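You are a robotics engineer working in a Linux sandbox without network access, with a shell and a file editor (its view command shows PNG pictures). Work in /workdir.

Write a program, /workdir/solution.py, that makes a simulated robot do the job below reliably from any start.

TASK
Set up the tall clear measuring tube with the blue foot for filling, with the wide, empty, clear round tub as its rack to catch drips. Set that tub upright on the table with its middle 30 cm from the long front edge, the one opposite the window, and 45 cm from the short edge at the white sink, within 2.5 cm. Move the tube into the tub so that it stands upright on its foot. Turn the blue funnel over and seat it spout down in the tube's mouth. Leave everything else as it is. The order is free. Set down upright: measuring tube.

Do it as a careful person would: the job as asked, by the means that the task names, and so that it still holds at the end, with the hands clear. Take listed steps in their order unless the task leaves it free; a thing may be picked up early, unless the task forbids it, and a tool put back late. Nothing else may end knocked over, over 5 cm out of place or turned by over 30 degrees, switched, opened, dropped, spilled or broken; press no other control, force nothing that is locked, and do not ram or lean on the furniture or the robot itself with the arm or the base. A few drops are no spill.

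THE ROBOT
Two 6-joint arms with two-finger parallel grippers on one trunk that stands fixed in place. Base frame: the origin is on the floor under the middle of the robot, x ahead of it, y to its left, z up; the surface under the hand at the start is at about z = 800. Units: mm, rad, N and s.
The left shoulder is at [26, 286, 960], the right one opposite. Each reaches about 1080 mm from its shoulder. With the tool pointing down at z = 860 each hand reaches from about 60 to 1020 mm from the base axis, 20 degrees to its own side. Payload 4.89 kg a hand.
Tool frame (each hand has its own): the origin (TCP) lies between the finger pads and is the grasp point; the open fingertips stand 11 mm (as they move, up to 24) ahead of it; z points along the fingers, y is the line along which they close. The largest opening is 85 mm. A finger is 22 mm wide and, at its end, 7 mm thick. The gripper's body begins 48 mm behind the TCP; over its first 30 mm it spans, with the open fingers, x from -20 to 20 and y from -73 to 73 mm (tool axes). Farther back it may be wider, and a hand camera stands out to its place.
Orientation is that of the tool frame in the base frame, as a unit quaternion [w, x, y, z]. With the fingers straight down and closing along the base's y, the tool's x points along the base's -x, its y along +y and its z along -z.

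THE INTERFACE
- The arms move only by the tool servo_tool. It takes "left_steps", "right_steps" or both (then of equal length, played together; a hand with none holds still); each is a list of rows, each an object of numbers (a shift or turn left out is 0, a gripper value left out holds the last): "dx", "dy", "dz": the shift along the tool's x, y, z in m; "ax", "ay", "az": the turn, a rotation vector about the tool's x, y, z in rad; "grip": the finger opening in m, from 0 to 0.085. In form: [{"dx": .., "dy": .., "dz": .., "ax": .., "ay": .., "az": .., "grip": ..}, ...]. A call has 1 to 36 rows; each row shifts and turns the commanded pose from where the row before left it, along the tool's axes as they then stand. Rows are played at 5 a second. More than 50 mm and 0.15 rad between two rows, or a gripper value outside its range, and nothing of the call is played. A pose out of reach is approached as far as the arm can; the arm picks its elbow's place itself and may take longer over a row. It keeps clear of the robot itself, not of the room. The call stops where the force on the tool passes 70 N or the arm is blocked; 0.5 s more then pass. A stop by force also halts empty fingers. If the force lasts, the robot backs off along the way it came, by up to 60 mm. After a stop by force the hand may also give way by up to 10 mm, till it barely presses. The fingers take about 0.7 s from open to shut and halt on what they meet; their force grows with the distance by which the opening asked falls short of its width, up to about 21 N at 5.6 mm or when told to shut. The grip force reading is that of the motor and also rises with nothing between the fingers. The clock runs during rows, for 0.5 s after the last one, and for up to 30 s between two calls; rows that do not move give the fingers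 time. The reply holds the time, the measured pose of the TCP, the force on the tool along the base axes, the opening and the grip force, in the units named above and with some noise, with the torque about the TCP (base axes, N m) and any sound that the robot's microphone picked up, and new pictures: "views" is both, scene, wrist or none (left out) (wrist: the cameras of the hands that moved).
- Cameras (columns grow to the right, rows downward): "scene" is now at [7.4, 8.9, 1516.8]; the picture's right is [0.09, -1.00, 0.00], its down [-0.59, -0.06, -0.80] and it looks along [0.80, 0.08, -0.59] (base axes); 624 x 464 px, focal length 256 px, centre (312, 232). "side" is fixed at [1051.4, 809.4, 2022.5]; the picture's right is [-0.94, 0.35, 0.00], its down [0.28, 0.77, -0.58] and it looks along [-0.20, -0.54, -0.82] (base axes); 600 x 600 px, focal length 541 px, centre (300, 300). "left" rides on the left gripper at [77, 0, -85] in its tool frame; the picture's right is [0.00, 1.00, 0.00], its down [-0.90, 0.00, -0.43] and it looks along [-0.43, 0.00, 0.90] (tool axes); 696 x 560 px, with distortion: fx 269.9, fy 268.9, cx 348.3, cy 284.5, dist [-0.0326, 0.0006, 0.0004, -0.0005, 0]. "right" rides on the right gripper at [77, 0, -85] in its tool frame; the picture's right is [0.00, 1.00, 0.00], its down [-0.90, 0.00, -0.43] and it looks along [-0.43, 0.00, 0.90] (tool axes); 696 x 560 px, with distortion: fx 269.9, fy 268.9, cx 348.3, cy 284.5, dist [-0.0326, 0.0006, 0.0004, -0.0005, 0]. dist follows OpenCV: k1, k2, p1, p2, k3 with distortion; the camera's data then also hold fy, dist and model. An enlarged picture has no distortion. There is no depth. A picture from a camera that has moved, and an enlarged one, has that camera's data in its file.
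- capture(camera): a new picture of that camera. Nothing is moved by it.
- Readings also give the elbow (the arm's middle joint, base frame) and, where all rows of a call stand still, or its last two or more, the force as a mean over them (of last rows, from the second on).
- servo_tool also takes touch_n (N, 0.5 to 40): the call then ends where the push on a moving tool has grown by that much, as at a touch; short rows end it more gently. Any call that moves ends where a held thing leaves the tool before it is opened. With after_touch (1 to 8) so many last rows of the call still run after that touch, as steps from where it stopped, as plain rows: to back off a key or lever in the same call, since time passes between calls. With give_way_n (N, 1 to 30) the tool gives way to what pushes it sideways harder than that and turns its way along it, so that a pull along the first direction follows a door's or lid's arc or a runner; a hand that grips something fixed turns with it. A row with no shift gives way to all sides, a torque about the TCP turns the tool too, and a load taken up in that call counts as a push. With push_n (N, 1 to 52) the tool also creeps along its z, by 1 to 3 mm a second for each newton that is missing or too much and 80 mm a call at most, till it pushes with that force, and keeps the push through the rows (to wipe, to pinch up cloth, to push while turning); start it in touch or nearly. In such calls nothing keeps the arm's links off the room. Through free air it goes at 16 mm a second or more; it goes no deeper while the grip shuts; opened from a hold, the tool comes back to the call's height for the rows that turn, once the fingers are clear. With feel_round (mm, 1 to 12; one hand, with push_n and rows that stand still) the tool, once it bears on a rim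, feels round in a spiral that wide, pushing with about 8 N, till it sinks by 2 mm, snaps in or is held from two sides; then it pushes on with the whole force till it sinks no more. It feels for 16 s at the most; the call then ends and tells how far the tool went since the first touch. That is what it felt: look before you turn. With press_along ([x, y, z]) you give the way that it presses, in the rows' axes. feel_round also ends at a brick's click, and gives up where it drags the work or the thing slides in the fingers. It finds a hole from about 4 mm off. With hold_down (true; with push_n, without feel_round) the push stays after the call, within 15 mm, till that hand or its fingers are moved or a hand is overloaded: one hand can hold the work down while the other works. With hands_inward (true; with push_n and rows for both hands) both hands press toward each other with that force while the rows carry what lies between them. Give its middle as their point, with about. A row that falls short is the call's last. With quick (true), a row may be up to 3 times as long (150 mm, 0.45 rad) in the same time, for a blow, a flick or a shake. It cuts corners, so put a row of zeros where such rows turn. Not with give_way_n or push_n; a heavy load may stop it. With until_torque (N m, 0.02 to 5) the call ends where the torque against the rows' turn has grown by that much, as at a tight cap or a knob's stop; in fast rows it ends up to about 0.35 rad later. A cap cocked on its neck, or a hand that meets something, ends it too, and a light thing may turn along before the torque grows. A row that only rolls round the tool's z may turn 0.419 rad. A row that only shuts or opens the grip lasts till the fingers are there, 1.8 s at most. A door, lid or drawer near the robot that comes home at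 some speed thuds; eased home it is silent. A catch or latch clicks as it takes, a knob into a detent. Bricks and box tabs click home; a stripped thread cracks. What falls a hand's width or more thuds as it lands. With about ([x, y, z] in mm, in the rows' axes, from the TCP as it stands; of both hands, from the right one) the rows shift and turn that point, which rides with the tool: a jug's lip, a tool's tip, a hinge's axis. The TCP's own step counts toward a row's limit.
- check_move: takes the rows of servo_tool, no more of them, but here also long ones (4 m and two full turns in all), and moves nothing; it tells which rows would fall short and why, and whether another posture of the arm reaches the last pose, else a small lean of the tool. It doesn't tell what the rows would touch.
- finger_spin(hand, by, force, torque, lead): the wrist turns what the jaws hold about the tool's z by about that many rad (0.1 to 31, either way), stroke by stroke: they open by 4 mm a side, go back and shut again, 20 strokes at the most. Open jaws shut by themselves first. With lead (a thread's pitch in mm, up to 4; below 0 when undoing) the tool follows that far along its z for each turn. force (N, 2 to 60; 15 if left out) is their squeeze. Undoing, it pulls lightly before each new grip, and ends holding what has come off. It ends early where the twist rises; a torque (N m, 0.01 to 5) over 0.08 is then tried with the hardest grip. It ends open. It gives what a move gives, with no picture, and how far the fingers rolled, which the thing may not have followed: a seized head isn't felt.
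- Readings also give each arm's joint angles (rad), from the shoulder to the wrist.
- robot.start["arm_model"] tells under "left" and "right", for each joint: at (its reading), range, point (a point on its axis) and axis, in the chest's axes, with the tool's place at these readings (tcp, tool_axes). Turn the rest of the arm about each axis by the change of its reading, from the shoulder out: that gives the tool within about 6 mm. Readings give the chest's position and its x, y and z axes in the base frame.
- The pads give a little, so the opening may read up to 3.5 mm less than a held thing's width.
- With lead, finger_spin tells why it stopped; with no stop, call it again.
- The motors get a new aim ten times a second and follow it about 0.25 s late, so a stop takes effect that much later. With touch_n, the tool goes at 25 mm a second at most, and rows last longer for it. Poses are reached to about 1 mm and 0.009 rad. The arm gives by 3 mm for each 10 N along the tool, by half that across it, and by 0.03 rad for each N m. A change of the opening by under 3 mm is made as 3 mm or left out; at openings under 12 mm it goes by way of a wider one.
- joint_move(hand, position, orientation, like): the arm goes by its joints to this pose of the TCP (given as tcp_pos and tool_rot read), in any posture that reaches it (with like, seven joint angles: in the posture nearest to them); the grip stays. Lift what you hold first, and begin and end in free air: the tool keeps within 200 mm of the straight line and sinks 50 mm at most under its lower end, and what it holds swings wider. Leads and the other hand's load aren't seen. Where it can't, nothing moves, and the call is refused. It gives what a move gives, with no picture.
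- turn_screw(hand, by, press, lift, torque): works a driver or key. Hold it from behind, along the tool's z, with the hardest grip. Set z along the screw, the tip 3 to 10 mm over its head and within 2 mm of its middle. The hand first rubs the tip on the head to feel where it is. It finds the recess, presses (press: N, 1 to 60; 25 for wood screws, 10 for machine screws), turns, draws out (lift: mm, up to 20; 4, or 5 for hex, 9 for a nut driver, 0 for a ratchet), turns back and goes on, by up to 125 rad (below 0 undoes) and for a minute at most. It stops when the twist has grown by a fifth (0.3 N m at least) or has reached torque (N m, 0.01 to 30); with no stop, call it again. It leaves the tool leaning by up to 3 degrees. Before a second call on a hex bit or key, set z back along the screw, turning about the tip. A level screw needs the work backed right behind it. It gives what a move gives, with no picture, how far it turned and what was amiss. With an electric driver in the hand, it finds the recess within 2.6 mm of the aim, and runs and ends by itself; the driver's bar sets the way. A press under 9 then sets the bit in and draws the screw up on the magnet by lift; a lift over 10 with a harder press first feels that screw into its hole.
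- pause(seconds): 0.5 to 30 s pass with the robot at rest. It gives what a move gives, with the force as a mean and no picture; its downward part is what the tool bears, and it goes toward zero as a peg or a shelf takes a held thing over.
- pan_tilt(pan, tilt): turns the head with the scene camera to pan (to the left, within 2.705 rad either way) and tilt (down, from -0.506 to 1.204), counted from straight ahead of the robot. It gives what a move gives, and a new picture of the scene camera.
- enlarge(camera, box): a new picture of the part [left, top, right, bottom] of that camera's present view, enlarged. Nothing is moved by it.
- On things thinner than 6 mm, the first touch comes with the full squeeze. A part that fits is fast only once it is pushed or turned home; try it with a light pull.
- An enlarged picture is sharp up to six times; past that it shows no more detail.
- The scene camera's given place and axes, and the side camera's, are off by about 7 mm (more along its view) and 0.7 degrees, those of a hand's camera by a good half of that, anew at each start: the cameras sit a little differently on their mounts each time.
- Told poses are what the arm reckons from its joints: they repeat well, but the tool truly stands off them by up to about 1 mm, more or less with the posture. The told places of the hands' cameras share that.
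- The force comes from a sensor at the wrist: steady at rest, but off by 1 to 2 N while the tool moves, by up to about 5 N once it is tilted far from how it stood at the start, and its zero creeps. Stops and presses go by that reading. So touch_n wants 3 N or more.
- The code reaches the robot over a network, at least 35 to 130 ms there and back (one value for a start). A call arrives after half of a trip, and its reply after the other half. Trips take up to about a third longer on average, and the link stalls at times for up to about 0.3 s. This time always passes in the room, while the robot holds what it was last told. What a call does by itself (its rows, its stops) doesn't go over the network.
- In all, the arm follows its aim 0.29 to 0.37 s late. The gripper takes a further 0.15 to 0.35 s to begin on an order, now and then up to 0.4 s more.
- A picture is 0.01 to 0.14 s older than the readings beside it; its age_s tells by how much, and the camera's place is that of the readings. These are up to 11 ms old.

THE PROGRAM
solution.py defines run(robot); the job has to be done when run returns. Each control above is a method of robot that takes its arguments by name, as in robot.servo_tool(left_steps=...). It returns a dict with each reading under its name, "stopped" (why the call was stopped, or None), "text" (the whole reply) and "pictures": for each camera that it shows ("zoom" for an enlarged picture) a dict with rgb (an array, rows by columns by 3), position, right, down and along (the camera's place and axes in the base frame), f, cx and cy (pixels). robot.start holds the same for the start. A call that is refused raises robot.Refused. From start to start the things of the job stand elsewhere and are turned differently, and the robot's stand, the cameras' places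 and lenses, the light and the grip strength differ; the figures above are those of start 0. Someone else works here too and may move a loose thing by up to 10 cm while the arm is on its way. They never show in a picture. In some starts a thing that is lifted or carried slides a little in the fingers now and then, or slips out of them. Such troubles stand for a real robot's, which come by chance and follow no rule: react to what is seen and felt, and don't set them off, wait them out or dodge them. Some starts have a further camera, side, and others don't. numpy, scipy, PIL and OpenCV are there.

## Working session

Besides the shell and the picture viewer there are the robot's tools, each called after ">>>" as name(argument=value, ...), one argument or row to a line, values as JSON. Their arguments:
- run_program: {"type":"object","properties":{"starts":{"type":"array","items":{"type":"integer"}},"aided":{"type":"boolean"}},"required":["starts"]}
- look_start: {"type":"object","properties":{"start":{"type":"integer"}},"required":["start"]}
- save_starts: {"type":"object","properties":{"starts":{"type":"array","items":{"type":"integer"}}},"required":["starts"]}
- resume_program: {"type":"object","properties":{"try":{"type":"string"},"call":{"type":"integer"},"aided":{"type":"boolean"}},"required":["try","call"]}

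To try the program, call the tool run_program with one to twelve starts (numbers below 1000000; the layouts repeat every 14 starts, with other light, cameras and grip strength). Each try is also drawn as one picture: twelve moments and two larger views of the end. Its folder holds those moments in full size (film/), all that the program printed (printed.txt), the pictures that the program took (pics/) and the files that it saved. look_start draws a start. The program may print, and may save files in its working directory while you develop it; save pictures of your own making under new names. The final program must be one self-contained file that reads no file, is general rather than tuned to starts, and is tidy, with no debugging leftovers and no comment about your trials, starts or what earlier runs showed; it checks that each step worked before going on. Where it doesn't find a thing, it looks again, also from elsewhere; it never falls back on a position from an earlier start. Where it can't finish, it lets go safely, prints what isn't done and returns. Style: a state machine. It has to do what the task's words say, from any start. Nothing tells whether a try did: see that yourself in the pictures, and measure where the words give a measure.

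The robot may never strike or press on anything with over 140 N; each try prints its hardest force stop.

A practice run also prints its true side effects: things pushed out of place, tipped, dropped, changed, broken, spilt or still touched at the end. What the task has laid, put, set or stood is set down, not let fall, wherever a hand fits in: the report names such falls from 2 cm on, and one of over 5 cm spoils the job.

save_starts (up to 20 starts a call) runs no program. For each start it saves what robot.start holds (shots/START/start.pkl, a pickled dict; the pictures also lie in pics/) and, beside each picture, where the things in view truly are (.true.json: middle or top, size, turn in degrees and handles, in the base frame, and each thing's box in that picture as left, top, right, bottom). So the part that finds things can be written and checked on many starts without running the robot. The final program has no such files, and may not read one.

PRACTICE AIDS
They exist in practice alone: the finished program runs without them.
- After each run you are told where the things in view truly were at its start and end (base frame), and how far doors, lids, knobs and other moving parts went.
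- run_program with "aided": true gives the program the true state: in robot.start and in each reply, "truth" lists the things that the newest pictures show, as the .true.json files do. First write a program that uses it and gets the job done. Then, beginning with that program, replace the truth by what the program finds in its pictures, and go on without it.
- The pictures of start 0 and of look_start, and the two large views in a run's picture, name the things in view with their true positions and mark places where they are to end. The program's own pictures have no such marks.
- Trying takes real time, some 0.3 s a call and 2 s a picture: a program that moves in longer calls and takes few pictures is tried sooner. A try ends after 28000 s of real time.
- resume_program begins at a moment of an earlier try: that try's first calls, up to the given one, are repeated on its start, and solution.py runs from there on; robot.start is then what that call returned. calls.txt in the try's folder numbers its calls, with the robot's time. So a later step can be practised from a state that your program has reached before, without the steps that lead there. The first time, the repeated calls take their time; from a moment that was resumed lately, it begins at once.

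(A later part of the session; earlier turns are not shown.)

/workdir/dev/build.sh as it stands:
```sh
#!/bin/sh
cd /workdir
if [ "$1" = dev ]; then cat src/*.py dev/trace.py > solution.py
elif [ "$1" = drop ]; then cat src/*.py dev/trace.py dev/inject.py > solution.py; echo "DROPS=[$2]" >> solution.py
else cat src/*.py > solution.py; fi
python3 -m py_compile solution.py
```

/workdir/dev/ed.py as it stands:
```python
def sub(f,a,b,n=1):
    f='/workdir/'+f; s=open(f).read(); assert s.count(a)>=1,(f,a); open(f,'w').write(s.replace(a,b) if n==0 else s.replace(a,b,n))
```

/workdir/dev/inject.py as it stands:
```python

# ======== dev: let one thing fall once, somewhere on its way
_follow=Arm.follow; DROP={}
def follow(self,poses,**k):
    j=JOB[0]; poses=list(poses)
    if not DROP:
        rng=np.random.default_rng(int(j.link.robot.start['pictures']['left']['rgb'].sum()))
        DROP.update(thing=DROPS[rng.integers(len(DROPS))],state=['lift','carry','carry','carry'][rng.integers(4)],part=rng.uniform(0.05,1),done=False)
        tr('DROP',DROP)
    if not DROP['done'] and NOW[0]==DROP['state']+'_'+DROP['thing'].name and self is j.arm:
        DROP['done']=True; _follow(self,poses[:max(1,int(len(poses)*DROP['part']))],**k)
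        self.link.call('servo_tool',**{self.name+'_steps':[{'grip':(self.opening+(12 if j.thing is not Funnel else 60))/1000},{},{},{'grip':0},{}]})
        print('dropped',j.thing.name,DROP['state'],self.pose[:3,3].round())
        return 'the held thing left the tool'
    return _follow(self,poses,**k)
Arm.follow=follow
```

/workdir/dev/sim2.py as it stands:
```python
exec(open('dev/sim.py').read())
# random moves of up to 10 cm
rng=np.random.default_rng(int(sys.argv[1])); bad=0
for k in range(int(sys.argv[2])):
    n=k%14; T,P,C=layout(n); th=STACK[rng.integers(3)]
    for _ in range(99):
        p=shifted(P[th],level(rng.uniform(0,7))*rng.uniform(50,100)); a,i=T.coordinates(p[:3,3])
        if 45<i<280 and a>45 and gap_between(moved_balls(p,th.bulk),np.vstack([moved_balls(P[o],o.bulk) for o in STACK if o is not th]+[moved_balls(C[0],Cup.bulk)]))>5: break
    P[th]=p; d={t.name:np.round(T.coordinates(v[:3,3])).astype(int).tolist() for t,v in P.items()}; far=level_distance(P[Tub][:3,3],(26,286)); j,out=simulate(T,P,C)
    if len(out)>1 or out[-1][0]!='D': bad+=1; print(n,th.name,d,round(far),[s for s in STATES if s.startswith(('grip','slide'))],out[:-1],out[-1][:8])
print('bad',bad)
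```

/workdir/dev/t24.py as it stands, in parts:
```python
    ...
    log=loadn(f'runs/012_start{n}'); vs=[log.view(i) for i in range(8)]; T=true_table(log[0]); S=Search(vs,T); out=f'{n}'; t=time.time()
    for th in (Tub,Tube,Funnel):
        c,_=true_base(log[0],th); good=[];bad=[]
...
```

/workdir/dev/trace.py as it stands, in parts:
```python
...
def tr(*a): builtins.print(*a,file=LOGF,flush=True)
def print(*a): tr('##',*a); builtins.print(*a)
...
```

>>> run_program(
  starts=[25,21,39,35,24,27],
  aided=true,
)

```text
start 25: the program ran to its end; ended at 284 s after 161 calls; force stops 0; side effects: none; picture: runs/015_start25/film.png
truly, at the start (base frame, mm): clean dye tub middle [1067.0, 418.0, 846.0], turned 69.0 degrees; mixing area top [1138.0, -92.0, 800.0], turned -135.0 degrees; measuring cylinder middle [675.0, 6.0, 925.0], turned -171.0 degrees; funnel middle [823.0, 235.0, 862.0], turned -41.0 degrees
truly, at the end (base frame, mm): clean dye tub middle [844.0, -51.0, 846.0], turned -6.0 degrees; mixing area top [1138.0, -92.0, 800.0], turned -135.0 degrees; measuring cylinder middle [843.0, -49.0, 929.0], turned -175.0 degrees; funnel middle [847.0, -58.0, 1061.0], turned -65.0 degrees
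truly, parts that move: kettle lid turns from 0 (shut) to 82 (open) degrees: -0 at the start, -0 to -0 on the way, -0 at the end; kitchen scale tare button slides from 0 (shut) to 2 (open) mm: -0 at the start, -0 to -0 on the way, -0 at the end; plant sprayer trigger turns from 0 (shut) to 20 (open) degrees: -0 at the start, -0 to -0 on the way, -0 at the end
approach: the funnel is not seen where it should be
Done: the tub is at its place, with the tube in it and the funnel seated.

start 21: the program ran to its end; ended at 241 s after 136 calls; force stops 0; side effects: none; picture: runs/015_start21/film.png
truly, at the start (base frame, mm): clean dye tub middle [1079.0, 290.0, 846.0], turned 32.0 degrees; mixing area top [1174.0, -127.0, 800.0], turned -135.0 degrees; measuring cylinder middle [568.0, -245.0, 925.0], turned 159.0 degrees; funnel middle [916.0, 151.0, 862.0], turned -141.0 degrees
truly, at the end (base frame, mm): clean dye tub middle [883.0, -90.0, 846.0], turned 10.0 degrees; mixing area top [1174.0, -127.0, 800.0], turned -135.0 degrees; measuring cylinder middle [882.0, -91.0, 929.0], turned 171.0 degrees; funnel middle [884.0, -81.0, 1060.0], turned 78.0 degrees
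truly, parts that move: kettle lid turns from 0 (shut) to 82 (open) degrees: -0 at the start, -0 to -0 on the way, -0 at the end; kitchen scale tare button slides from 0 (shut) to 2 (open) mm: -0 at the start, -0 to -0 on the way, -0 at the end; plant sprayer trigger turns from 0 (shut) to 20 (open) degrees: -0 at the start, -0 to -0 on the way, -0 at the end
Done: the tub is at its place, with the tube in it and the funnel seated.

start 39: the program ran to its end; ended at 241 s after 137 calls; force stops 0; side effects: none; picture: runs/015_start39/film.png
truly, at the start (base frame, mm): clean dye tub middle [1067.0, 418.0, 846.0], turned 69.0 degrees; mixing area top [1138.0, -92.0, 800.0], turned -135.0 degrees; measuring cylinder middle [675.0, 6.0, 925.0], turned -171.0 degrees; funnel middle [823.0, 235.0, 862.0], turned -41.0 degrees
truly, at the end (base frame, mm): clean dye tub middle [846.0, -48.0, 846.0], turned -4.0 degrees; mixing area top [1138.0, -92.0, 800.0], turned -135.0 degrees; measuring cylinder middle [848.0, -46.0, 929.0], turned -175.0 degrees; funnel middle [854.0, -37.0, 1061.0], turned 56.0 degrees
truly, parts that move: kettle lid turns from 0 (shut) to 82 (open) degrees: -0 at the start, -0 to -0 on the way, -0 at the end; kitchen scale tare button slides from 0 (shut) to 2 (open) mm: -0 at the start, -0 to -0 on the way, -0 at the end; plant sprayer trigger turns from 0 (shut) to 20 (open) degrees: -0 at the start, -0 to -0 on the way, -0 at the end
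Done: the tub is at its place, with the tube in it and the funnel seated.

start 35: the program ran to its end; ended at 246 s after 136 calls; force stops 0; side effects: none; picture: runs/015_start35/film.png
truly, at the start (base frame, mm): clean dye tub middle [1079.0, 290.0, 846.0], turned 32.0 degrees; mixing area top [1174.0, -127.0, 800.0], turned -135.0 degrees; measuring cylinder middle [568.0, -245.0, 925.0], turned 159.0 degrees; funnel middle [916.0, 151.0, 862.0], turned -141.0 degrees
truly, at the end (base frame, mm): clean dye tub middle [885.0, -87.0, 846.0], turned 6.0 degrees; mixing area top [1174.0, -127.0, 800.0], turned -135.0 degrees; measuring cylinder middle [883.0, -86.0, 929.0], turned 157.0 degrees; funnel middle [886.0, -76.0, 1061.0], turned 74.0 degrees
truly, parts that move: kettle lid turns from 0 (shut) to 82 (open) degrees: -0 at the start, -0 to -0 on the way, -0 at the end; kitchen scale tare button slides from 0 (shut) to 2 (open) mm: -0 at the start, -0 to -0 on the way, -0 at the end; plant sprayer trigger turns from 0 (shut) to 20 (open) degrees: -0 at the start, -0 to -0 on the way, -0 at the end
Done: the tub is at its place, with the tube in it and the funnel seated.

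start 24: the program ran to its end; ended at 248 s after 145 calls; force stops 0; side effects: none; picture: runs/015_start24/film.png
truly, at the start (base frame, mm): clean dye tub middle [779.0, -8.0, 846.0], turned 4.0 degrees; mixing area top [1032.0, -127.0, 800.0], turned -135.0 degrees; measuring cylinder middle [542.0, -109.0, 925.0], turned -38.0 degrees; funnel middle [590.0, 85.0, 862.0], turned 56.0 degrees
truly, at the end (base frame, mm): clean dye tub middle [745.0, -89.0, 846.0], turned 12.0 degrees; mixing area top [1032.0, -127.0, 800.0], turned -135.0 degrees; measuring cylinder middle [745.0, -89.0, 929.0], turned -27.0 degrees; funnel middle [738.0, -83.0, 1060.0], turned 139.0 degrees
truly, parts that move: kitchen scale tare button slides from 0 (shut) to 2 (open) mm: -0 at the start, -0 to -0 on the way, -0 at the end; kettle lid turns from 0 (shut) to 82 (open) degrees: -0 at the start, -0 to -0 on the way, -0 at the end; plant sprayer trigger turns from 0 (shut) to 20 (open) degrees: -0 at the start, -0 to -0 on the way, -0 at the end
approach: the tub is not seen where it should be
Done: the tub is at its place, with the tube in it and the funnel seated.

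start 27: the program ran to its end; ended at 199 s after 115 calls; force stops 0; side effects: none; picture: runs/015_start27/film.png
truly, at the start (base frame, mm): clean dye tub middle [938.0, 337.0, 846.0], turned -150.0 degrees; mixing area top [1032.0, -127.0, 800.0], turned -135.0 degrees; measuring cylinder middle [476.0, -160.0, 925.0], turned -101.0 degrees; funnel middle [647.0, 84.0, 862.0], turned 87.0 degrees
truly, at the end (base frame, mm): clean dye tub middle [743.0, -86.0, 846.0], turned 165.0 degrees; mixing area top [1032.0, -127.0, 800.0], turned -135.0 degrees; measuring cylinder middle [743.0, -87.0, 929.0], turned -85.0 degrees; funnel middle [737.0, -80.0, 1060.0], turned 130.0 degrees
truly, parts that move: kitchen scale tare button slides from 0 (shut) to 2 (open) mm: -0 at the start, -0 to -0 on the way, -0 at the end; kettle lid turns from 0 (shut) to 82 (open) degrees: -0 at the start, -0 to -0 on the way, -0 at the end; plant sprayer trigger turns from 0 (shut) to 20 (open) degrees: -0 at the start, -0 to -0 on the way, -0 at the end
Done: the tub is at its place, with the tube in it and the funnel seated.
```

```bash
cd /workdir
grep -h "held" runs/014_*/trace.txt runs/015_*/trace.txt | python3 -c "
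import sys,re,numpy as np
D={}
for l in sys.stdin:
    m=re.search(r'held (\w+) pic \d+ n (\d) q ([\d.]+).* d \[(.*)\] turn ([\d.]+)',l)
    if m: d=np.array(m[4].split(),float); D.setdefault((m[1],m[2]),[]).append([float(m[3]),np.hypot(*d[:2]),abs(d[2]),float(m[5])])
for k,v in D.items(): v=np.array(v); print(k,len(v),'qmin',v[:,0].min(),'max',v[:,1:].max(0).round(1),'mean',v[:,1:].mean(0).round(1))
"; grep -c "^   stopped" runs/014_*/trace.txt runs/015_*/trace.txt | tr '\n' ' '; dev/build.sh drop "Tube,Funnel"
```

```text
('Tub', '1') 17 qmin 0.76 max [12.1  9.2  7. ] mean [2.9 2.5 1.5]
('Tub', '2') 34 qmin 0.79 max [12.2  5.7  6.7] mean [2.4 1.9 1.3]
('Tube', '1') 18 qmin 0.66 max [ 3.5 23.3  1. ] mean [1.4 5.2 0.4]
('Tube', '2') 36 qmin 0.62 max [ 3.  10.5  1.1] mean [1.2 2.9 0.3]
('Funnel', '1') 16 qmin 1.0 max [ 4.7 10.   6. ] mean [2.  1.8 2.3]
('Funnel', '2') 32 qmin 0.87 max [5.  3.2 4.6] mean [1.7 0.9 1.3]
runs/014_start14/trace.txt:2 runs/014_start15/trace.txt:5 runs/014_start16/trace.txt:4 runs/014_start17/trace.txt:2 runs/014_start18/trace.txt:2 runs/014_start19/trace.txt:2 runs/014_start20/trace.txt:2 runs/014_start21/trace.txt:0 runs/014_start22/trace.txt:2 runs/014_start23/trace.txt:2 runs/014_start25/trace.txt:0 runs/014_start26/trace.txt:2 runs/015_start21/trace.txt:2 runs/015_start24/trace.txt:3 runs/015_start25/trace.txt:3 runs/015_start27/trace.txt:2 runs/015_start35/trace.txt:2 runs/015_start39/trace.txt:3 
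```

>>> run_program(
  starts=[28,29,30,31,32,33,34,36],
  aided=true,
)

```text
start 28: the program ran to its end; ended at 320 s after 182 calls; force stops 0; side effects: sponge tipped; sponge was pushed out of place; picture: runs/016_start28/film.png
truly, at the start (base frame, mm): clean dye tub middle [797.0, 207.0, 846.0], turned -139.0 degrees; mixing area top [1103.0, -127.0, 800.0], turned -135.0 degrees; measuring cylinder middle [574.0, -164.0, 925.0], turned -106.0 degrees; funnel middle [649.0, 55.0, 862.0], turned -22.0 degrees
truly, at the end (base frame, mm): clean dye tub middle [818.0, -85.0, 846.0], turned -101.0 degrees; mixing area top [1103.0, -127.0, 800.0], turned -135.0 degrees; measuring cylinder middle [821.0, -88.0, 929.0], turned -22.0 degrees; funnel middle [814.0, -96.0, 1061.0], turned -130.0 degrees
truly, parts that move: kitchen scale tare button slides from 0 (shut) to 2 (open) mm: -0 at the start, -0 to -0 on the way, -0 at the end; kettle lid turns from 0 (shut) to 82 (open) degrees: -0 at the start, -0 to -0 on the way, -0 at the end; plant sprayer trigger turns from 0 (shut) to 20 (open) degrees: -0 at the start, -0 to -0 on the way, -0 at the end; kettle switch turns from 0 (shut) to 14 (open) degrees: 0 at the start, 0 to 0 on the way, 0 at the end
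approach: the tub is not seen where it should be
dropped tube lift [ 576. -162. 1090.]
lift: the right arm stopped: the held thing left the tool
Done: the tub is at its place, with the tube in it and the funnel seated.

start 29: the program ran to its end; ended at 530 s after 285 calls; force stops 0; side effects: cylinder tipped; cylinder was dropped, not set down; picture: runs/016_start29/film.png
truly, at the start (base frame, mm): clean dye tub middle [833.0, 187.0, 846.0], turned 138.0 degrees; mixing area top [1103.0, -127.0, 800.0], turned -135.0 degrees; measuring cylinder middle [519.0, -122.0, 925.0], turned 46.0 degrees; funnel middle [682.0, 53.0, 862.0], turned 40.0 degrees
truly, at the end (base frame, mm): clean dye tub middle [812.0, -90.0, 846.0], turned 161.0 degrees; mixing area top [1103.0, -127.0, 800.0], turned -135.0 degrees; measuring cylinder middle [694.0, -261.0, 833.0], turned 16.0 degrees; funnel middle [682.0, 53.0, 862.0], turned 40.0 degrees
truly, parts that move: kitchen scale tare button slides from 0 (shut) to 2 (open) mm: -0 at the start, -0 to -0 on the way, -0 at the end; kettle lid turns from 0 (shut) to 82 (open) degrees: -0 at the start, -0 to -0 on the way, -0 at the end; plant sprayer trigger turns from 0 (shut) to 20 (open) degrees: -0 at the start, -0 to -0 on the way, -0 at the end
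dropped tube carry [ 617. -107. 1149.]
carry: the right arm stopped: the held thing left the tool
approach: no hand can take the tube where it lies
approach: no hand can take the tube where it lies
approach: no hand can take the tube where it lies
approach: no hand can take the tube where it lies
approach: no hand can take the tube where it lies
approach: no hand can take the tube where it lies
approach: no hand can take the tube where it lies
approach: no hand can take the tube where it lies
approach: no hand can take the tube where it lies
approach: no hand can take the tube where it lies
approach: no hand can take the tube where it lies
Not done: the tube does not stand in the tub; the funnel is not seated in the tube; the last state could not be checked

start 30: the program ran to its end; ended at 622 s after 354 calls; force stops 0; side effects: none; picture: runs/016_start30/film.png
truly, at the start (base frame, mm): clean dye tub middle [1016.0, 296.0, 846.0], turned -129.0 degrees; mixing area top [1103.0, -127.0, 800.0], turned -135.0 degrees; measuring cylinder middle [441.0, -192.0, 925.0], turned 26.0 degrees; funnel middle [662.0, 36.0, 862.0], turned -176.0 degrees
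truly, at the end (base frame, mm): clean dye tub middle [813.0, -91.0, 846.0], turned -159.0 degrees; mixing area top [1103.0, -127.0, 800.0], turned -135.0 degrees; measuring cylinder middle [813.0, -90.0, 929.0], turned 51.0 degrees; funnel middle [823.0, -90.0, 1060.0], turned -3.0 degrees
truly, parts that move: kitchen scale tare button slides from 0 (shut) to 2 (open) mm: -0 at the start, -0 to -0 on the way, -0 at the end; kettle lid turns from 0 (shut) to 82 (open) degrees: -0 at the start, -0 to -0 on the way, -0 at the end; plant sprayer trigger turns from 0 (shut) to 20 (open) degrees: -0 at the start, -0 to -0 on the way, -0 at the end; kettle switch turns from 0 (shut) to 14 (open) degrees: 0 at the start, 0 to 0 on the way, 0 at the end
approach: the funnel is not seen where it should be
dropped funnel carry [ 668.  -16. 1095.]
carry: the left arm stopped: the held thing left the tool
aim: the tube is not seen where it should be
survey: not found: tube
Done: the tub is at its place, with the tube in it and the funnel seated.

start 31: the program ran to its end; ended at 258 s after 151 calls; force stops 0; side effects: none; picture: runs/016_start31/film.png
truly, at the start (base frame, mm): clean dye tub middle [968.0, 381.0, 846.0], turned 16.0 degrees; mixing area top [1068.0, -162.0, 800.0], turned -135.0 degrees; measuring cylinder middle [444.0, -198.0, 925.0], turned 159.0 degrees; funnel middle [677.0, 47.0, 862.0], turned 39.0 degrees
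truly, at the end (base frame, mm): clean dye tub middle [778.0, -124.0, 846.0], turned -1.0 degrees; mixing area top [1068.0, -162.0, 800.0], turned -135.0 degrees; measuring cylinder middle [775.0, -125.0, 929.0], turned 147.0 degrees; funnel middle [766.0, -122.0, 1060.0], turned 161.0 degrees
truly, parts that move: kitchen scale tare button slides from 0 (shut) to 2 (open) mm: -0 at the start, -0 to -0 on the way, -0 at the end; kettle lid turns from 0 (shut) to 82 (open) degrees: -0 at the start, -0 to -0 on the way, -0 at the end; plant sprayer trigger turns from 0 (shut) to 20 (open) degrees: -0 at the start, -0 to -0 on the way, -0 at the end
dropped tube lift [ 446. -197. 1090.]
lift: the right arm stopped: the held thing left the tool
Done: the tub is at its place, with the tube in it and the funnel seated.

start 32: the program ran to its end; ended at 272 s after 154 calls; force stops 0; side effects: none; picture: runs/016_start32/film.png
truly, at the start (base frame, mm): clean dye tub middle [840.0, 288.0, 846.0], turned -48.0 degrees; mixing area top [1068.0, -163.0, 800.0], turned -135.0 degrees; measuring cylinder middle [386.0, -188.0, 925.0], turned 3.0 degrees; funnel middle [726.0, 95.0, 862.0], turned 102.0 degrees
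truly, at the end (base frame, mm): clean dye tub middle [776.0, -124.0, 846.0], turned -23.0 degrees; mixing area top [1068.0, -163.0, 800.0], turned -135.0 degrees; measuring cylinder middle [774.0, -123.0, 929.0], turned 38.0 degrees; funnel middle [765.0, -119.0, 1060.0], turned 160.0 degrees
truly, parts that move: kitchen scale tare button slides from 0 (shut) to 2 (open) mm: -0 at the start, -0 to -0 on the way, -0 at the end; kettle lid turns from 0 (shut) to 82 (open) degrees: -0 at the start, -0 to -0 on the way, -0 at the end; plant sprayer trigger turns from 0 (shut) to 20 (open) degrees: -0 at the start, -0 to -0 on the way, -0 at the end
dropped funnel carry [758. 123. 948.]
carry: the left arm stopped: the held thing left the tool
Done: the tub is at its place, with the tube in it and the funnel seated.

start 33: the program ran to its end; ended at 363 s after 213 calls; force stops 0; side effects: cup was pushed out of place; picture: runs/016_start33/film.png
truly, at the start (base frame, mm): clean dye tub middle [917.0, 294.0, 846.0], turned 149.0 degrees; mixing area top [1068.0, -162.0, 800.0], turned -135.0 degrees; measuring cylinder middle [533.0, -256.0, 925.0], turned -6.0 degrees; funnel middle [688.0, 57.0, 862.0], turned 101.0 degrees
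truly, at the end (base frame, mm): clean dye tub middle [777.0, -122.0, 846.0], turned 162.0 degrees; mixing area top [1068.0, -162.0, 800.0], turned -135.0 degrees; measuring cylinder middle [777.0, -124.0, 929.0], turned 4.0 degrees; funnel middle [771.0, -116.0, 1060.0], turned 125.0 degrees
truly, parts that move: kitchen scale tare button slides from 0 (shut) to 2 (open) mm: -0 at the start, -0 to -0 on the way, -0 at the end; kettle lid turns from 0 (shut) to 82 (open) degrees: -0 at the start, -0 to -0 on the way, -0 at the end; plant sprayer trigger turns from 0 (shut) to 20 (open) degrees: -0 at the start, -0 to -0 on the way, -0 at the end
approach: the tub is not seen where it should be
dropped tube carry [ 681. -177. 1196.]
carry: the right arm stopped: the held thing left the tool
Done: the tub is at its place, with the tube in it and the funnel seated.

start 34: the program ran to its end; ended at 390 s after 210 calls; force stops 0; side effects: none; picture: runs/016_start34/film.png
truly, at the start (base frame, mm): clean dye tub middle [929.0, 252.0, 846.0], turned -110.0 degrees; mixing area top [1068.0, -92.0, 800.0], turned -135.0 degrees; measuring cylinder middle [479.0, -210.0, 925.0], turned 54.0 degrees; funnel middle [682.0, 191.0, 862.0], turned -132.0 degrees
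truly, at the end (base frame, mm): clean dye tub middle [776.0, -54.0, 846.0], turned -144.0 degrees; mixing area top [1068.0, -92.0, 800.0], turned -135.0 degrees; measuring cylinder middle [777.0, -53.0, 929.0], turned 73.0 degrees; funnel middle [787.0, -55.0, 1061.0], turned -10.0 degrees
truly, parts that move: kitchen scale tare button slides from 0 (shut) to 2 (open) mm: -0 at the start, -0 to -0 on the way, -0 at the end; kettle lid turns from 0 (shut) to 82 (open) degrees: -0 at the start, -0 to -0 on the way, -0 at the end; plant sprayer trigger turns from 0 (shut) to 20 (open) degrees: -0 at the start, -0 to -0 on the way, -0 at the end
dropped funnel lift [688. 200. 955.]
lift: the left arm stopped: the held thing left the tool
aim: the tube is not seen where it should be
Done: the tub is at its place, with the tube in it and the funnel seated.

start 36: the program ran to its end; ended at 596 s after 323 calls; force stops 0; side effects: none; picture: runs/016_start36/film.png
truly, at the start (base frame, mm): clean dye tub middle [996.0, 282.0, 846.0], turned -165.0 degrees; mixing area top [1068.0, -162.0, 800.0], turned -135.0 degrees; measuring cylinder middle [575.0, -104.0, 925.0], turned 51.0 degrees; funnel middle [627.0, 60.0, 862.0], turned -66.0 degrees
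truly, at the end (base frame, mm): clean dye tub middle [777.0, -119.0, 846.0], turned 135.0 degrees; mixing area top [1068.0, -162.0, 800.0], turned -135.0 degrees; measuring cylinder middle [778.0, -119.0, 929.0], turned 52.0 degrees; funnel middle [1024.0, -346.0, 827.0], turned -130.0 degrees
truly, parts that move: kitchen scale tare button slides from 0 (shut) to 2 (open) mm: -0 at the start, -0 to -0 on the way, -0 at the end; kettle lid turns from 0 (shut) to 82 (open) degrees: -0 at the start, -0 to -0 on the way, -0 at the end; plant sprayer trigger turns from 0 (shut) to 20 (open) degrees: -0 at the start, -0 to -0 on the way, -0 at the end
approach: the funnel is not seen where it should be
dropped funnel carry [ 845. -108. 1251.]
carry: the left arm stopped: the held thing left the tool
approach: no hand can take the funnel where it lies
approach: no hand can take the funnel where it lies
approach: no hand can take the funnel where it lies
approach: no hand can take the funnel where it lies
approach: no hand can take the funnel where it lies
approach: no hand can take the funnel where it lies
approach: no hand can take the funnel where it lies
approach: no hand can take the funnel where it lies
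approach: no hand can take the funnel where it lies
approach: no hand can take the funnel where it lies
Not done: the funnel is not seated in the tube; the last state could not be checked
```

```bash
cd /workdir && cat > dev/tr.sh <<'E'
#!/bin/sh
# tr.sh run from-pattern lines
sed -n "/$2/,\$p" /workdir/runs/$1/trace.txt | grep -v "fit Cup\|true goal" | awk '!(/fit .* n 8/ && ++c>400)' | uniq -w 42 | sed 's/array//g; s/  */ /g' | cut -c1-170 | head -$3
E
chmod +x dev/tr.sh; dev/tr.sh 016_start28 dropped 42; echo; dev/tr.sh 016_start29 dropped 14; echo;  dev/tr.sh 016_start33 dropped 50
```

```text
## dropped tube lift [ 576. -162. 1090.]
## lift: the right arm stopped: the held thing left the tool
recover_tube call 94 t 162.5 ('right', False, 0.0)
survey_tube call 98 t 170.6 None
 fit Tub pic 43 n 8 q 0.93 seen 738 pos [817. -85.3 800. ] d [-4.3 0.8 0. ] tilt 0.0
 fit Tube pic 43 n 8 q 0.79 seen 642 pos [ 577.3 -188.9 828.5] d [-3.5 -4.2 0. ] tilt 93.0
 fit Funnel pic 43 n 8 q 0.91 seen 676 pos [640.7 59.6 800. ] d [-0.6 0.5 0. ] tilt 0.0
 poses [('tub', ([817. , -85.2, 800. ]), 0), ('tube', ([ 577.3, -189. , 828.5]), 93), ('funnel', ([640.7, 59.6, 800. ]), 0)] goal [814.3 -86.1 800. ] cups 1
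choose_tube call 117 t 204.3 None
approach_tube call 117 t 204.3 None
 fit Tube pic 44 n 1 q 0.94 seen 145 pos [ 578.1 -185.2 828.5] d [0.8 3.7 0. ] tilt 93.0
 fit Tube pic 45 n 1 q 0.75 seen 186 pos [ 578.9 -185.7 828.5] d [1.6 3.2 0. ] tilt 93.0
 fit Tube pic 46 n 1 q 0.62 seen 163 pos [ 579.5 -191.2 828.5] d [ 0.6 -5.5 0. ] tilt 93.0
 fit Tube pic 47 n 1 q 0.65 seen 146 pos [ 579.1 -191.7 828.5] d [ 0.2 -6. 0. ] tilt 93.0
 truth tube [593.0, -311.0, 844.0] yaw -161.0 tilt 83 [786.0, 902.0]
 fit Tube pic 48 n 1 q 0.64 seen 128 pos [ 581.3 -190.8 828.5] d [ 2.3 -5. 0. ] tilt 93.0
grip_tube call 128 t 220.3 ('right', False, 80.9)
 truth tube [595.0, -310.0, 843.0] yaw -162.0 tilt 83 [786.0, 900.0]
lift_tube call 129 t 223.2 ('right', False, 29.6)
 truth tube [594.0, -309.0, 906.0] yaw -163.0 tilt 83 [849.0, 964.0]
 held Tube pic 49 n 1 q 0.67 seen 99 lead [ 584.1 -190.2 894.9] d [ 6.2 -5.2 2.5] turn 1.6
carry_tube call 131 t 225.3 ('right', False, 29.6)
 truth tube [797.0, -87.0, 1057.0] yaw -21.0 tilt 10 [927.0, 1188.0]
aim_tube call 132 t 231.8 ('right', False, 29.6)
 truth tube [797.0, -88.0, 1057.0] yaw -21.0 tilt 10 [926.0, 1187.0]
 held Tube pic 51 n 2 q 0.43 seen 193 lead [813.3 -84. 936.1] d [-3. 0.1 -3.1] turn 0.9
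 fit Tub pic 51 n 1 q 0.88 seen 121 pos [816.1 -85.3 800. ] d [-0.9 -0. 0. ] tilt 0.0
 truth tube [797.0, -89.0, 942.0] yaw -21.0 tilt 10 [812.0, 1073.0]
 held Tube pic 53 n 2 q 0.40 seen 182 lead [814.9 -85.9 828.6] d [-1.6 -0.3 3.7] turn 0.7
 fit Tub pic 53 n 1 q 0.96 seen 74 pos [816.4 -84.5 800. ] d [-0.6 0.8 0. ] tilt 0.0
 truth tube [798.0, -89.0, 941.0] yaw -21.0 tilt 10 [811.0, 1071.0]
put_tube call 139 t 239.9 ('right', False, 29.6)
 stopped: stopped in row 8 (right hand): the force on the tool changed by as much as was asked; the commanded pose now lies on the row's line, as far along as the tool go
 truth tube [798.0, -88.0, 932.0] yaw -21.0 tilt 10 [802.0, 1063.0]
 stopped: stopped in row 4 (right hand): the force on the tool changed by as much as was asked; the commanded pose now lies on the row's line, as far along as the tool go
 truth tube [821.0, -88.0, 929.0] yaw -22.0 tilt 0 [804.0, 1054.0]
inspect_tube call 143 t 247.9 ('right', False, 80.0)
 fit Tub pic 55 n 2 q 0.94 seen 226 pos [819. -83.7 800. ] d [2. 1.6 0. ] tilt 0.0
 fit Tube pic 55 n 2 q 0.58 seen 284 pos [819.6 -87.7 804. ] d [ 2.6 -2.5 0. ] tilt 0.0
 poses [('tub', ([819. , -83.7, 800. ]), 0), ('tube', ([819.6, -87.7, 804. ]), 0), ('funnel', ([640.7, 59.6, 800. ]), 0)] goal [814.3 -86.1 800. ] cups 1
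choose_tube call 148 t 256.6 None
approach_funnel call 148 t 256.6 None

## dropped tube carry [ 617. -107. 1149.]
## carry: the right arm stopped: the held thing left the tool
recover_tube call 66 t 107.2 ('right', False, 0.0)
survey_tube call 70 t 115.2 None
 fit Tub pic 33 n 8 q 0.99 seen 623 pos [811.3 -89.6 800. ] d [-0.8 -1.4 0. ] tilt 0.0
 fit Tube pic 33 n 8 q 0.87 seen 634 pos [ 651.8 -144.4 828.5] d [-1.1 -3.4 0. ] tilt 93.0
 fit Tube pic 33 n 8 q 0.86 seen 634 pos [ 651.8 -144.4 828.5] d [-0. -0. 0.] tilt 93.0
 fit Funnel pic 33 n 8 q 0.96 seen 565 pos [675.1 47.9 800. ] d [-2.8 -5.6 0. ] tilt 0.0
 fit Funnel pic 33 n 8 q 0.66 seen 559 pos [671.7 43.9 800. ] d [14.9 25.8 0. ] tilt 0.0
 fit Funnel pic 33 n 8 q 0.95 seen 565 pos [675.1 47.9 800. ] d [-0. -0. 0.] tilt 0.0
 poses [('tub', ([811.3, -89.6, 800. ]), 0), ('tube', ([ 651.8, -144.4, 828.5]), 93), ('funnel', ([675.1, 47.8, 800. ]), 0)] goal [812.1 -88.2 800. ] cups 1
choose_tube call 89 t 149.7 None
approach_tube call 89 t 149.7 None
## approach: no hand can take the tube where it lies

## dropped tube carry [ 681. -177. 1196.]
## carry: the right arm stopped: the held thing left the tool
recover_tube call 96 t 168.7 ('right', False, 0.0)
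survey_tube call 100 t 176.5 None
 fit Tub pic 44 n 8 q 0.88 seen 723 pos [880.6 -59.9 800. ] d [-3.7 2.2 0. ] tilt 0.0
 fit Tub pic 44 n 8 q 0.88 seen 722 pos [880.5 -59.9 800. ] d [-0. 0. 0.] tilt 0.0
 fit Tube pic 44 n 8 q 0.91 seen 607 pos [ 652.7 -182.9 800. ] d [ 1.8 -7.5 0. ] tilt 0.0
 fit Funnel pic 44 n 8 q 0.95 seen 771 pos [690.1 46.3 800. ] d [ 0.4 -1.1 0. ] tilt 0.0
 fit Funnel pic 44 n 8 q 0.95 seen 770 pos [690.1 46.3 800. ] d [ 0. -0. 0.] tilt 0.0
 poses [('tub', ([880.5, -59.9, 800. ]), 0), ('tube', ([ 652.8, -182.9, 800. ]), 0), ('funnel', ([690.1, 46.3, 800. ]), 0)] goal [ 778.2 -125.8 800. ] cups 1
choose_tube call 119 t 210.5 None
approach_tub call 119 t 210.5 None
 fit Tub pic 45 n 1 q 0.84 seen 121 pos [880.1 -59.4 800. ] d [-0.5 0.4 0. ] tilt 0.0
 fit Tub pic 46 n 1 q 0.99 seen 109 pos [881.3 -58.9 800. ] d [0.7 0.9 0. ] tilt 0.0
 fit Tub pic 47 n 1 q 0.86 seen 101 pos [881.2 -58.9 800. ] d [-0. 0. 0.] tilt 0.0
 fit Tub pic 48 n 1 q 0.74 seen 98 pos [881.4 -58.9 800. ] d [ 0.1 -0. 0. ] tilt 0.0
 fit Tub pic 49 n 1 q 0.78 seen 85 pos [881.4 -58.8 800. ] d [0.1 0.1 0. ] tilt 0.0
grip_tub call 130 t 228.4 ('left', False, 44.2)
 truth tub [879.0, -56.0, 847.0] yaw 179.0 tilt 1 [799.0, 894.0]
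lift_tub call 131 t 230.7 ('left', False, 4.8)
 truth tub [878.0, -55.0, 916.0] yaw 179.0 tilt 1 [867.0, 964.0]
 truth tub [879.0, -55.0, 916.0] yaw 179.0 tilt 1 [867.0, 964.0]
 held Tub pic 50 n 1 q 0.62 seen 81 lead [881.9 -58.7 867.2] d [ 1.1 -0.2 -2.2] turn 1.9
carry_tub call 133 t 232.8 ('left', False, 4.8)
 truth tub [777.0, -122.0, 905.0] yaw 163.0 tilt 1 [858.0, 953.0]
aim_tub call 134 t 235.0 ('left', False, 4.8)
 truth tub [777.0, -121.0, 905.0] yaw 163.0 tilt 1 [858.0, 953.0]
 truth tub [777.0, -122.0, 905.0] yaw 163.0 tilt 1 [858.0, 953.0]
 held Tub pic 52 n 2 q 0.86 seen 161 lead [ 778.2 -125.4 856.6] d [-0.4 -0.5 -2.3] turn 2.0
 truth tub [777.0, -122.0, 866.0] yaw 163.0 tilt 1 [819.0, 914.0]
 held Tub pic 54 n 2 q 0.90 seen 162 lead [ 778.6 -126.5 817.4] d [ 0. -0.3 -2.5] turn 1.9
 truth tub [777.0, -122.0, 867.0] yaw 163.0 tilt 1 [818.0, 915.0]
put_tub call 141 t 241.3 ('left', False, 4.8)
 stopped: stopped in row 14 (left hand): the force on the tool changed by as much as was asked; the commanded pose now lies on the row's line, as far along as the tool go
 truth tub [777.0, -122.0, 847.0] yaw 163.0 tilt 1 [799.0, 895.0]
 truth tub [777.0, -122.0, 846.0] yaw 162.0 tilt 0 [800.0, 892.0]
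inspect_tub call 144 t 249.0 ('left', False, 44.2)
 fit Tub pic 56 n 2 q 0.97 seen 242 pos [ 776. -123.1 800. ] d [-2.3 2.6 0. ] tilt 0.0
 poses [('tub', ([ 776. , -123.1, 800. ]), 0), ('tube', ([ 652.8, -182.9, 800. ]), 0), ('funnel', ([690.1, 46.3, 800. ]), 0)] goal [ 778.2 -125.8 800. ] cups 1
choose_tub call 149 t 259.2 None
approach_tube call 149 t 259.2 None
 fit Tube pic 57 n 1 q 0.94 seen 134 pos [ 653.3 -182.5 800. ] d [0.5 0.4 0. ] tilt 0.0
 fit Tube pic 58 n 1 q 0.80 seen 154 pos [ 653. -182.7 800. ] d [0.3 0.2 0. ] tilt 0.0
 fit Tube pic 59 n 1 q 0.77 seen 162 pos [ 653.2 -182.7 800. ] d [0.1 0. 0. ] tilt 0.0
 fit Tube pic 60 n 1 q 0.77 seen 170 pos [ 652.8 -182.8 800. ] d [-0.2 -0.1 0. ] tilt 0.0
 fit Tube pic 61 n 1 q 0.77 seen 163 pos [ 653.3 -182.4 800. ] d [0.3 0.3 0. ] tilt 0.0
grip_tube call 160 t 270.0 ('right', False, 80.6)
lift_tube call 161 t 272.2 ('right', False, 30.1)
 truth tube [653.0, -183.0, 995.0] yaw 0.0 tilt 0 [870.0, 1121.0]
 held Tube pic 62 n 1 q 0.85 seen 125 lead [ 653.2 -182.5 870.8] d [-0. 0.9 0.3] turn 0.5
```

View /workdir/runs/016_start33/film.png

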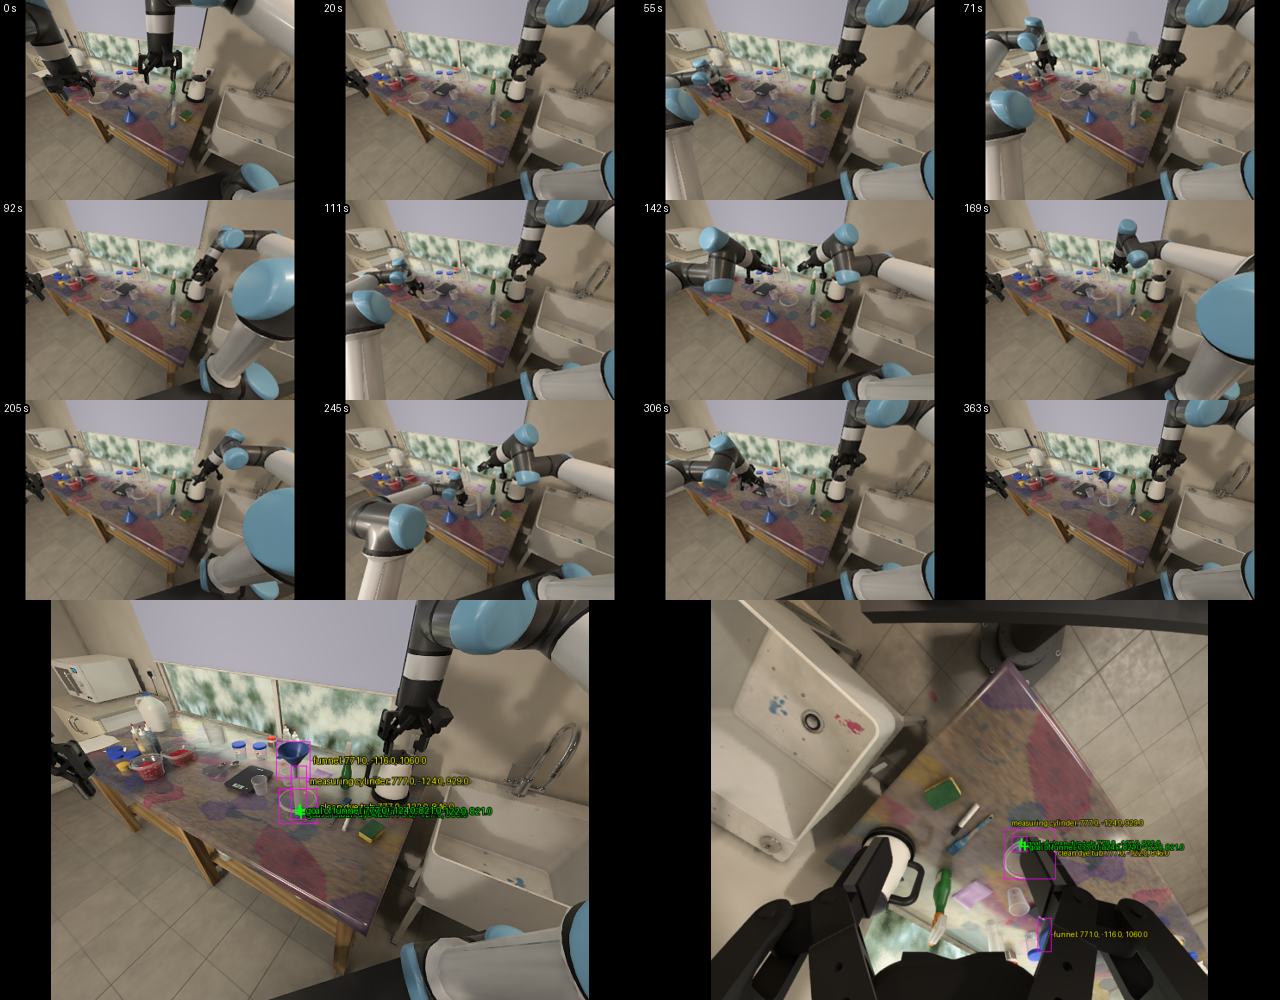

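```bash
cd /workdir && python3 - <<'E'
import glob,re,numpy as np
for f in sorted(glob.glob('runs/01[456]_*/trace.txt')):
    L=open(f).read().split('\n')
    for i,l in enumerate(L):
        m=re.search(r'held (Tube|Funnel) pic \d+ n (\d) q ([\d.]+).* d \[(.*)\] turn ([\d.]+)',l)
        if m:
            d=np.array(m[4].split(),float)
            if np.linalg.norm(d*[1,1,.6])>4.5 or float(m[5])>4.5:
                t=[x for x in L[:i] if 'truth '+m[1].lower() in x][-1]
                print(f[5:16],re.sub(' +',' ',l)[5:],'|',re.sub(' +',' ',t)[12:])
E
for s in 30 34; do grep -B8 "tube is not seen" runs/016_start$s/trace.txt | sed 's/  */ /g' | cut -c1-150; done; grep -A12 "tube is not seen" runs/016_start30/trace.txt | tail -3 | cut -c1-100;  grep -B7 -A7 "not found" runs/016_start30/trace.txt | sed 's/  */ /g'| cut -c1-120
```

```text
014_start16  Tube pic 25 n 1 q 0.81 seen 144 lead [ 439.9 -189.4 849.3] d [ -0.5 3.5 -20.4] turn 1.0 | [441.0, -191.0, 968.0] yaw 30.0 tilt 1 [843.0, 1094.0]
014_start19  Funnel pic 39 n 2 q 0.99 seen 114 lead [ 772.7 -114.6 1095.5] d [-3.8 3.3 2.1] turn 4.6 | l [773.0, -108.0, 1159.0] yaw 105.0 tilt 175 [1089.0, 1229.0]
015_start24  Tube pic 36 n 1 q 0.84 seen 142 lead [ 540.4 -104.9 853.9] d [ -1.6 2.5 -15.6] turn 0.8 | [541.0, -107.0, 971.0] yaw -32.0 tilt 1 [845.0, 1096.0]
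015_start24  Tube pic 38 n 2 q 0.75 seen 264 lead [746.4 -90.9 931.3] d [ 1.1 0.7 -8.6] turn 0.1 | [744.0, -91.0, 1056.0] yaw -27.0 tilt 1 [931.0, 1182.0]
015_start24  Tube pic 40 n 2 q 0.80 seen 255 lead [742.1 -90.8 830.2] d [-2.8 -1.2 6.5] turn 0.9 | [743.0, -90.0, 949.0] yaw -27.0 tilt 0 [824.0, 1074.0]
015_start35  Tube pic 32 n 1 q 0.82 seen 142 lead [ 564.8 -244.7 846.7] d [ -2.5 0.1 -23.3] turn 0.8 | [567.0, -245.0, 962.0] yaw 159.0 tilt 0 [837.0, 1087.0]
015_start35  Tube pic 34 n 2 q 0.74 seen 272 lead [884.9 -85.1 929.2] d [ 0.5 -0.2 -10.5] turn 0.1 | [882.0, -87.0, 1054.0] yaw 157.0 tilt 1 [928.0, 1180.0]
015_start39  Funnel pic 44 n 1 q 1.00 seen 12 lead [810.9 238.9 983.9] d [ -4.5 -1.2 -10. ] turn 6.0 | l [818.0, 233.0, 925.0] yaw -45.0 tilt 3 [858.0, 992.0]
016_start28  Tube pic 49 n 1 q 0.67 seen 99 lead [ 584.1 -190.2 894.9] d [ 6.2 -5.2 2.5] turn 1.6 | [594.0, -309.0, 906.0] yaw -163.0 tilt 83 [849.0, 964.0]
016_start34  Funnel pic 50 n 1 q 1.00 seen 34 lead [685. 199.5 998.3] d [-3.7 -2.1 4.2] turn 5.2 | l [681.0, 193.0, 933.0] yaw -131.0 tilt 0 [870.0, 996.0]
016_start34  Funnel pic 52 n 2 q 0.97 seen 124 lead [ 778.2 -49.3 1092.3] d [2.1 2.7 3.2] turn 5.1 | l [765.0, -59.0, 1153.0] yaw -148.0 tilt 175 [1084.0, 1222.0]
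016_start34  Funnel pic 70 n 1 q 1.00 seen 11 lead [543.9 -43.1 986.3] d [ 2.3 3.6 -7.9] turn 5.6 | l [532.0, -52.0, 922.0] yaw -154.0 tilt 1 [857.0, 986.0]
016_start36  Tube pic 25 n 1 q 0.86 seen 142 lead [ 574.3 -101.9 855.9] d [ -2. 2.2 -13.7] turn 0.7 | [574.0, -103.0, 978.0] yaw 53.0 tilt 1 [852.0, 1103.0]
 held Funnel pic 62 n 1 q 1.00 seen 29 lead [732.8 -2.5 994.2] d [-0.4 -0.4 0.6] turn 0.2
carry_funnel call 168 t 301.9 ('left', True, 18.0)
 truth tub [834.0, -103.0, 846.0] yaw 175.0 tilt 0 [800.0, 892.0]
 truth tube [835.0, -104.0, 929.0] yaw 45.0 tilt 0 [804.0, 1054.0]
 truth funnel [817.0, -78.0, 1156.0] yaw 70.0 tilt 179 [1093.0, 1219.0]
aim_funnel call 169 t 310.0 ('left', True, 18.0)
 held Funnel pic 64 n 2 q 0.98 seen 127 lead [ 814.8 -88.7 1093.8] d [ 1.7 -1.7 -0.3] turn 0.6
 fit Tube pic 64 n 1 q 0.40 seen 141 pos [820.8 -83.7 804. ] d [7.6 3.3 0. ] tilt 0.0
## aim: the tube is not seen where it should be
lift_funnel call 131 t 232.8 ('right', True, 17.9)
 truth funnel [681.0, 193.0, 933.0] yaw -131.0 tilt 0 [870.0, 996.0]
 held Funnel pic 50 n 1 q 1.00 seen 34 lead [685. 199.5 998.3] d [-3.7 -2.1 4.2] turn 5.2
carry_funnel call 133 t 234.9 ('right', True, 17.9)
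 truth funnel [765.0, -59.0, 1153.0] yaw -148.0 tilt 175 [1084.0, 1222.0]
aim_funnel call 134 t 242.7 ('right', True, 17.9)
 held Funnel pic 52 n 2 q 0.97 seen 124 lead [ 778.2 -49.3 1092.3] d [2.1 2.7 3.2] turn 5.1
 fit Tube pic 52 n 1 q 0.43 seen 138 pos [784. -55.9 804. ] d [ 6.4 -3.3 0. ] tilt 0.0
## aim: the tube is not seen where it should be
      truth funnel [729.0, 126.0, 883.0] yaw -140.0 tilt 0 [820.0, 945.0]
put_funnel call 183 t 333.2 ('left', True, 18.0)
   stopped: stopped in row 14 (left hand): the force on the tool changed by as much as was asked; th
 fit Tub pic 76 n 8 q 0.93 seen 556 pos [ 834.2 -102.2 800. ] d [0. 0. 0.] tilt 0.0
 fit Tube pic 76 n 8 q 0.56 seen 689 pos [ 836.7 -104.9 800. ] d [-4.2 3.6 0. ] tilt 0.0
 fit Tube pic 76 n 8 q 0.58 seen 687 pos [ 836.3 -104.3 804. ] d [-0.4 0.6 0. ] tilt 0.0
 fit Funnel pic 76 n 8 q 0.96 seen 730 pos [737.2 133.4 800. ] d [-1.1 5.1 0. ] tilt 0.0
 fit Funnel pic 76 n 8 q 0.96 seen 730 pos [737.2 133.4 800. ] d [0. 0. 0.] tilt 0.0
 fit Funnel pic 76 n 8 q 0.96 seen 729 pos [736.9 133. 800. ] d [15. 20.4 0. ] tilt 0.0
 fit Funnel pic 76 n 8 q 0.96 seen 732 pos [737.4 134.1 800. ] d [ -8. -30.1 0. ] tilt 0.0
## survey: not found: tube
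 fit Cup pic 84 n 8 q 0.86 seen 524 pos [971.4 34.2 800. ] d [3.3 1.1 0. ] tilt 0.0
 fit Tub pic 84 n 8 q 0.91 seen 599 pos [ 834.5 -103. 800. ] d [-2.9 1.9 0. ] tilt 0.0
 fit Tub pic 84 n 8 q 0.92 seen 599 pos [ 834.5 -103. 800. ] d [-0. -0. 0.] tilt 0.0
 fit Tube pic 84 n 8 q 0.65 seen 708 pos [ 836.7 -104.4 800. ] d [-7.7 0.5 0. ] tilt 0.0
 fit Tube pic 84 n 8 q 0.68 seen 703 pos [ 836.6 -104.4 804. ] d [-0.1 0.1 0. ] tilt 0.0
 fit Funnel pic 84 n 8 q 0.96 seen 683 pos [737.1 133.3 800. ] d [-1.1 5. 0. ] tilt 0.0
 fit Funnel pic 84 n 8 q 0.96 seen 681 pos [737.1 133.4 800. ] d [-0. 0. 0.] tilt 0.0
```

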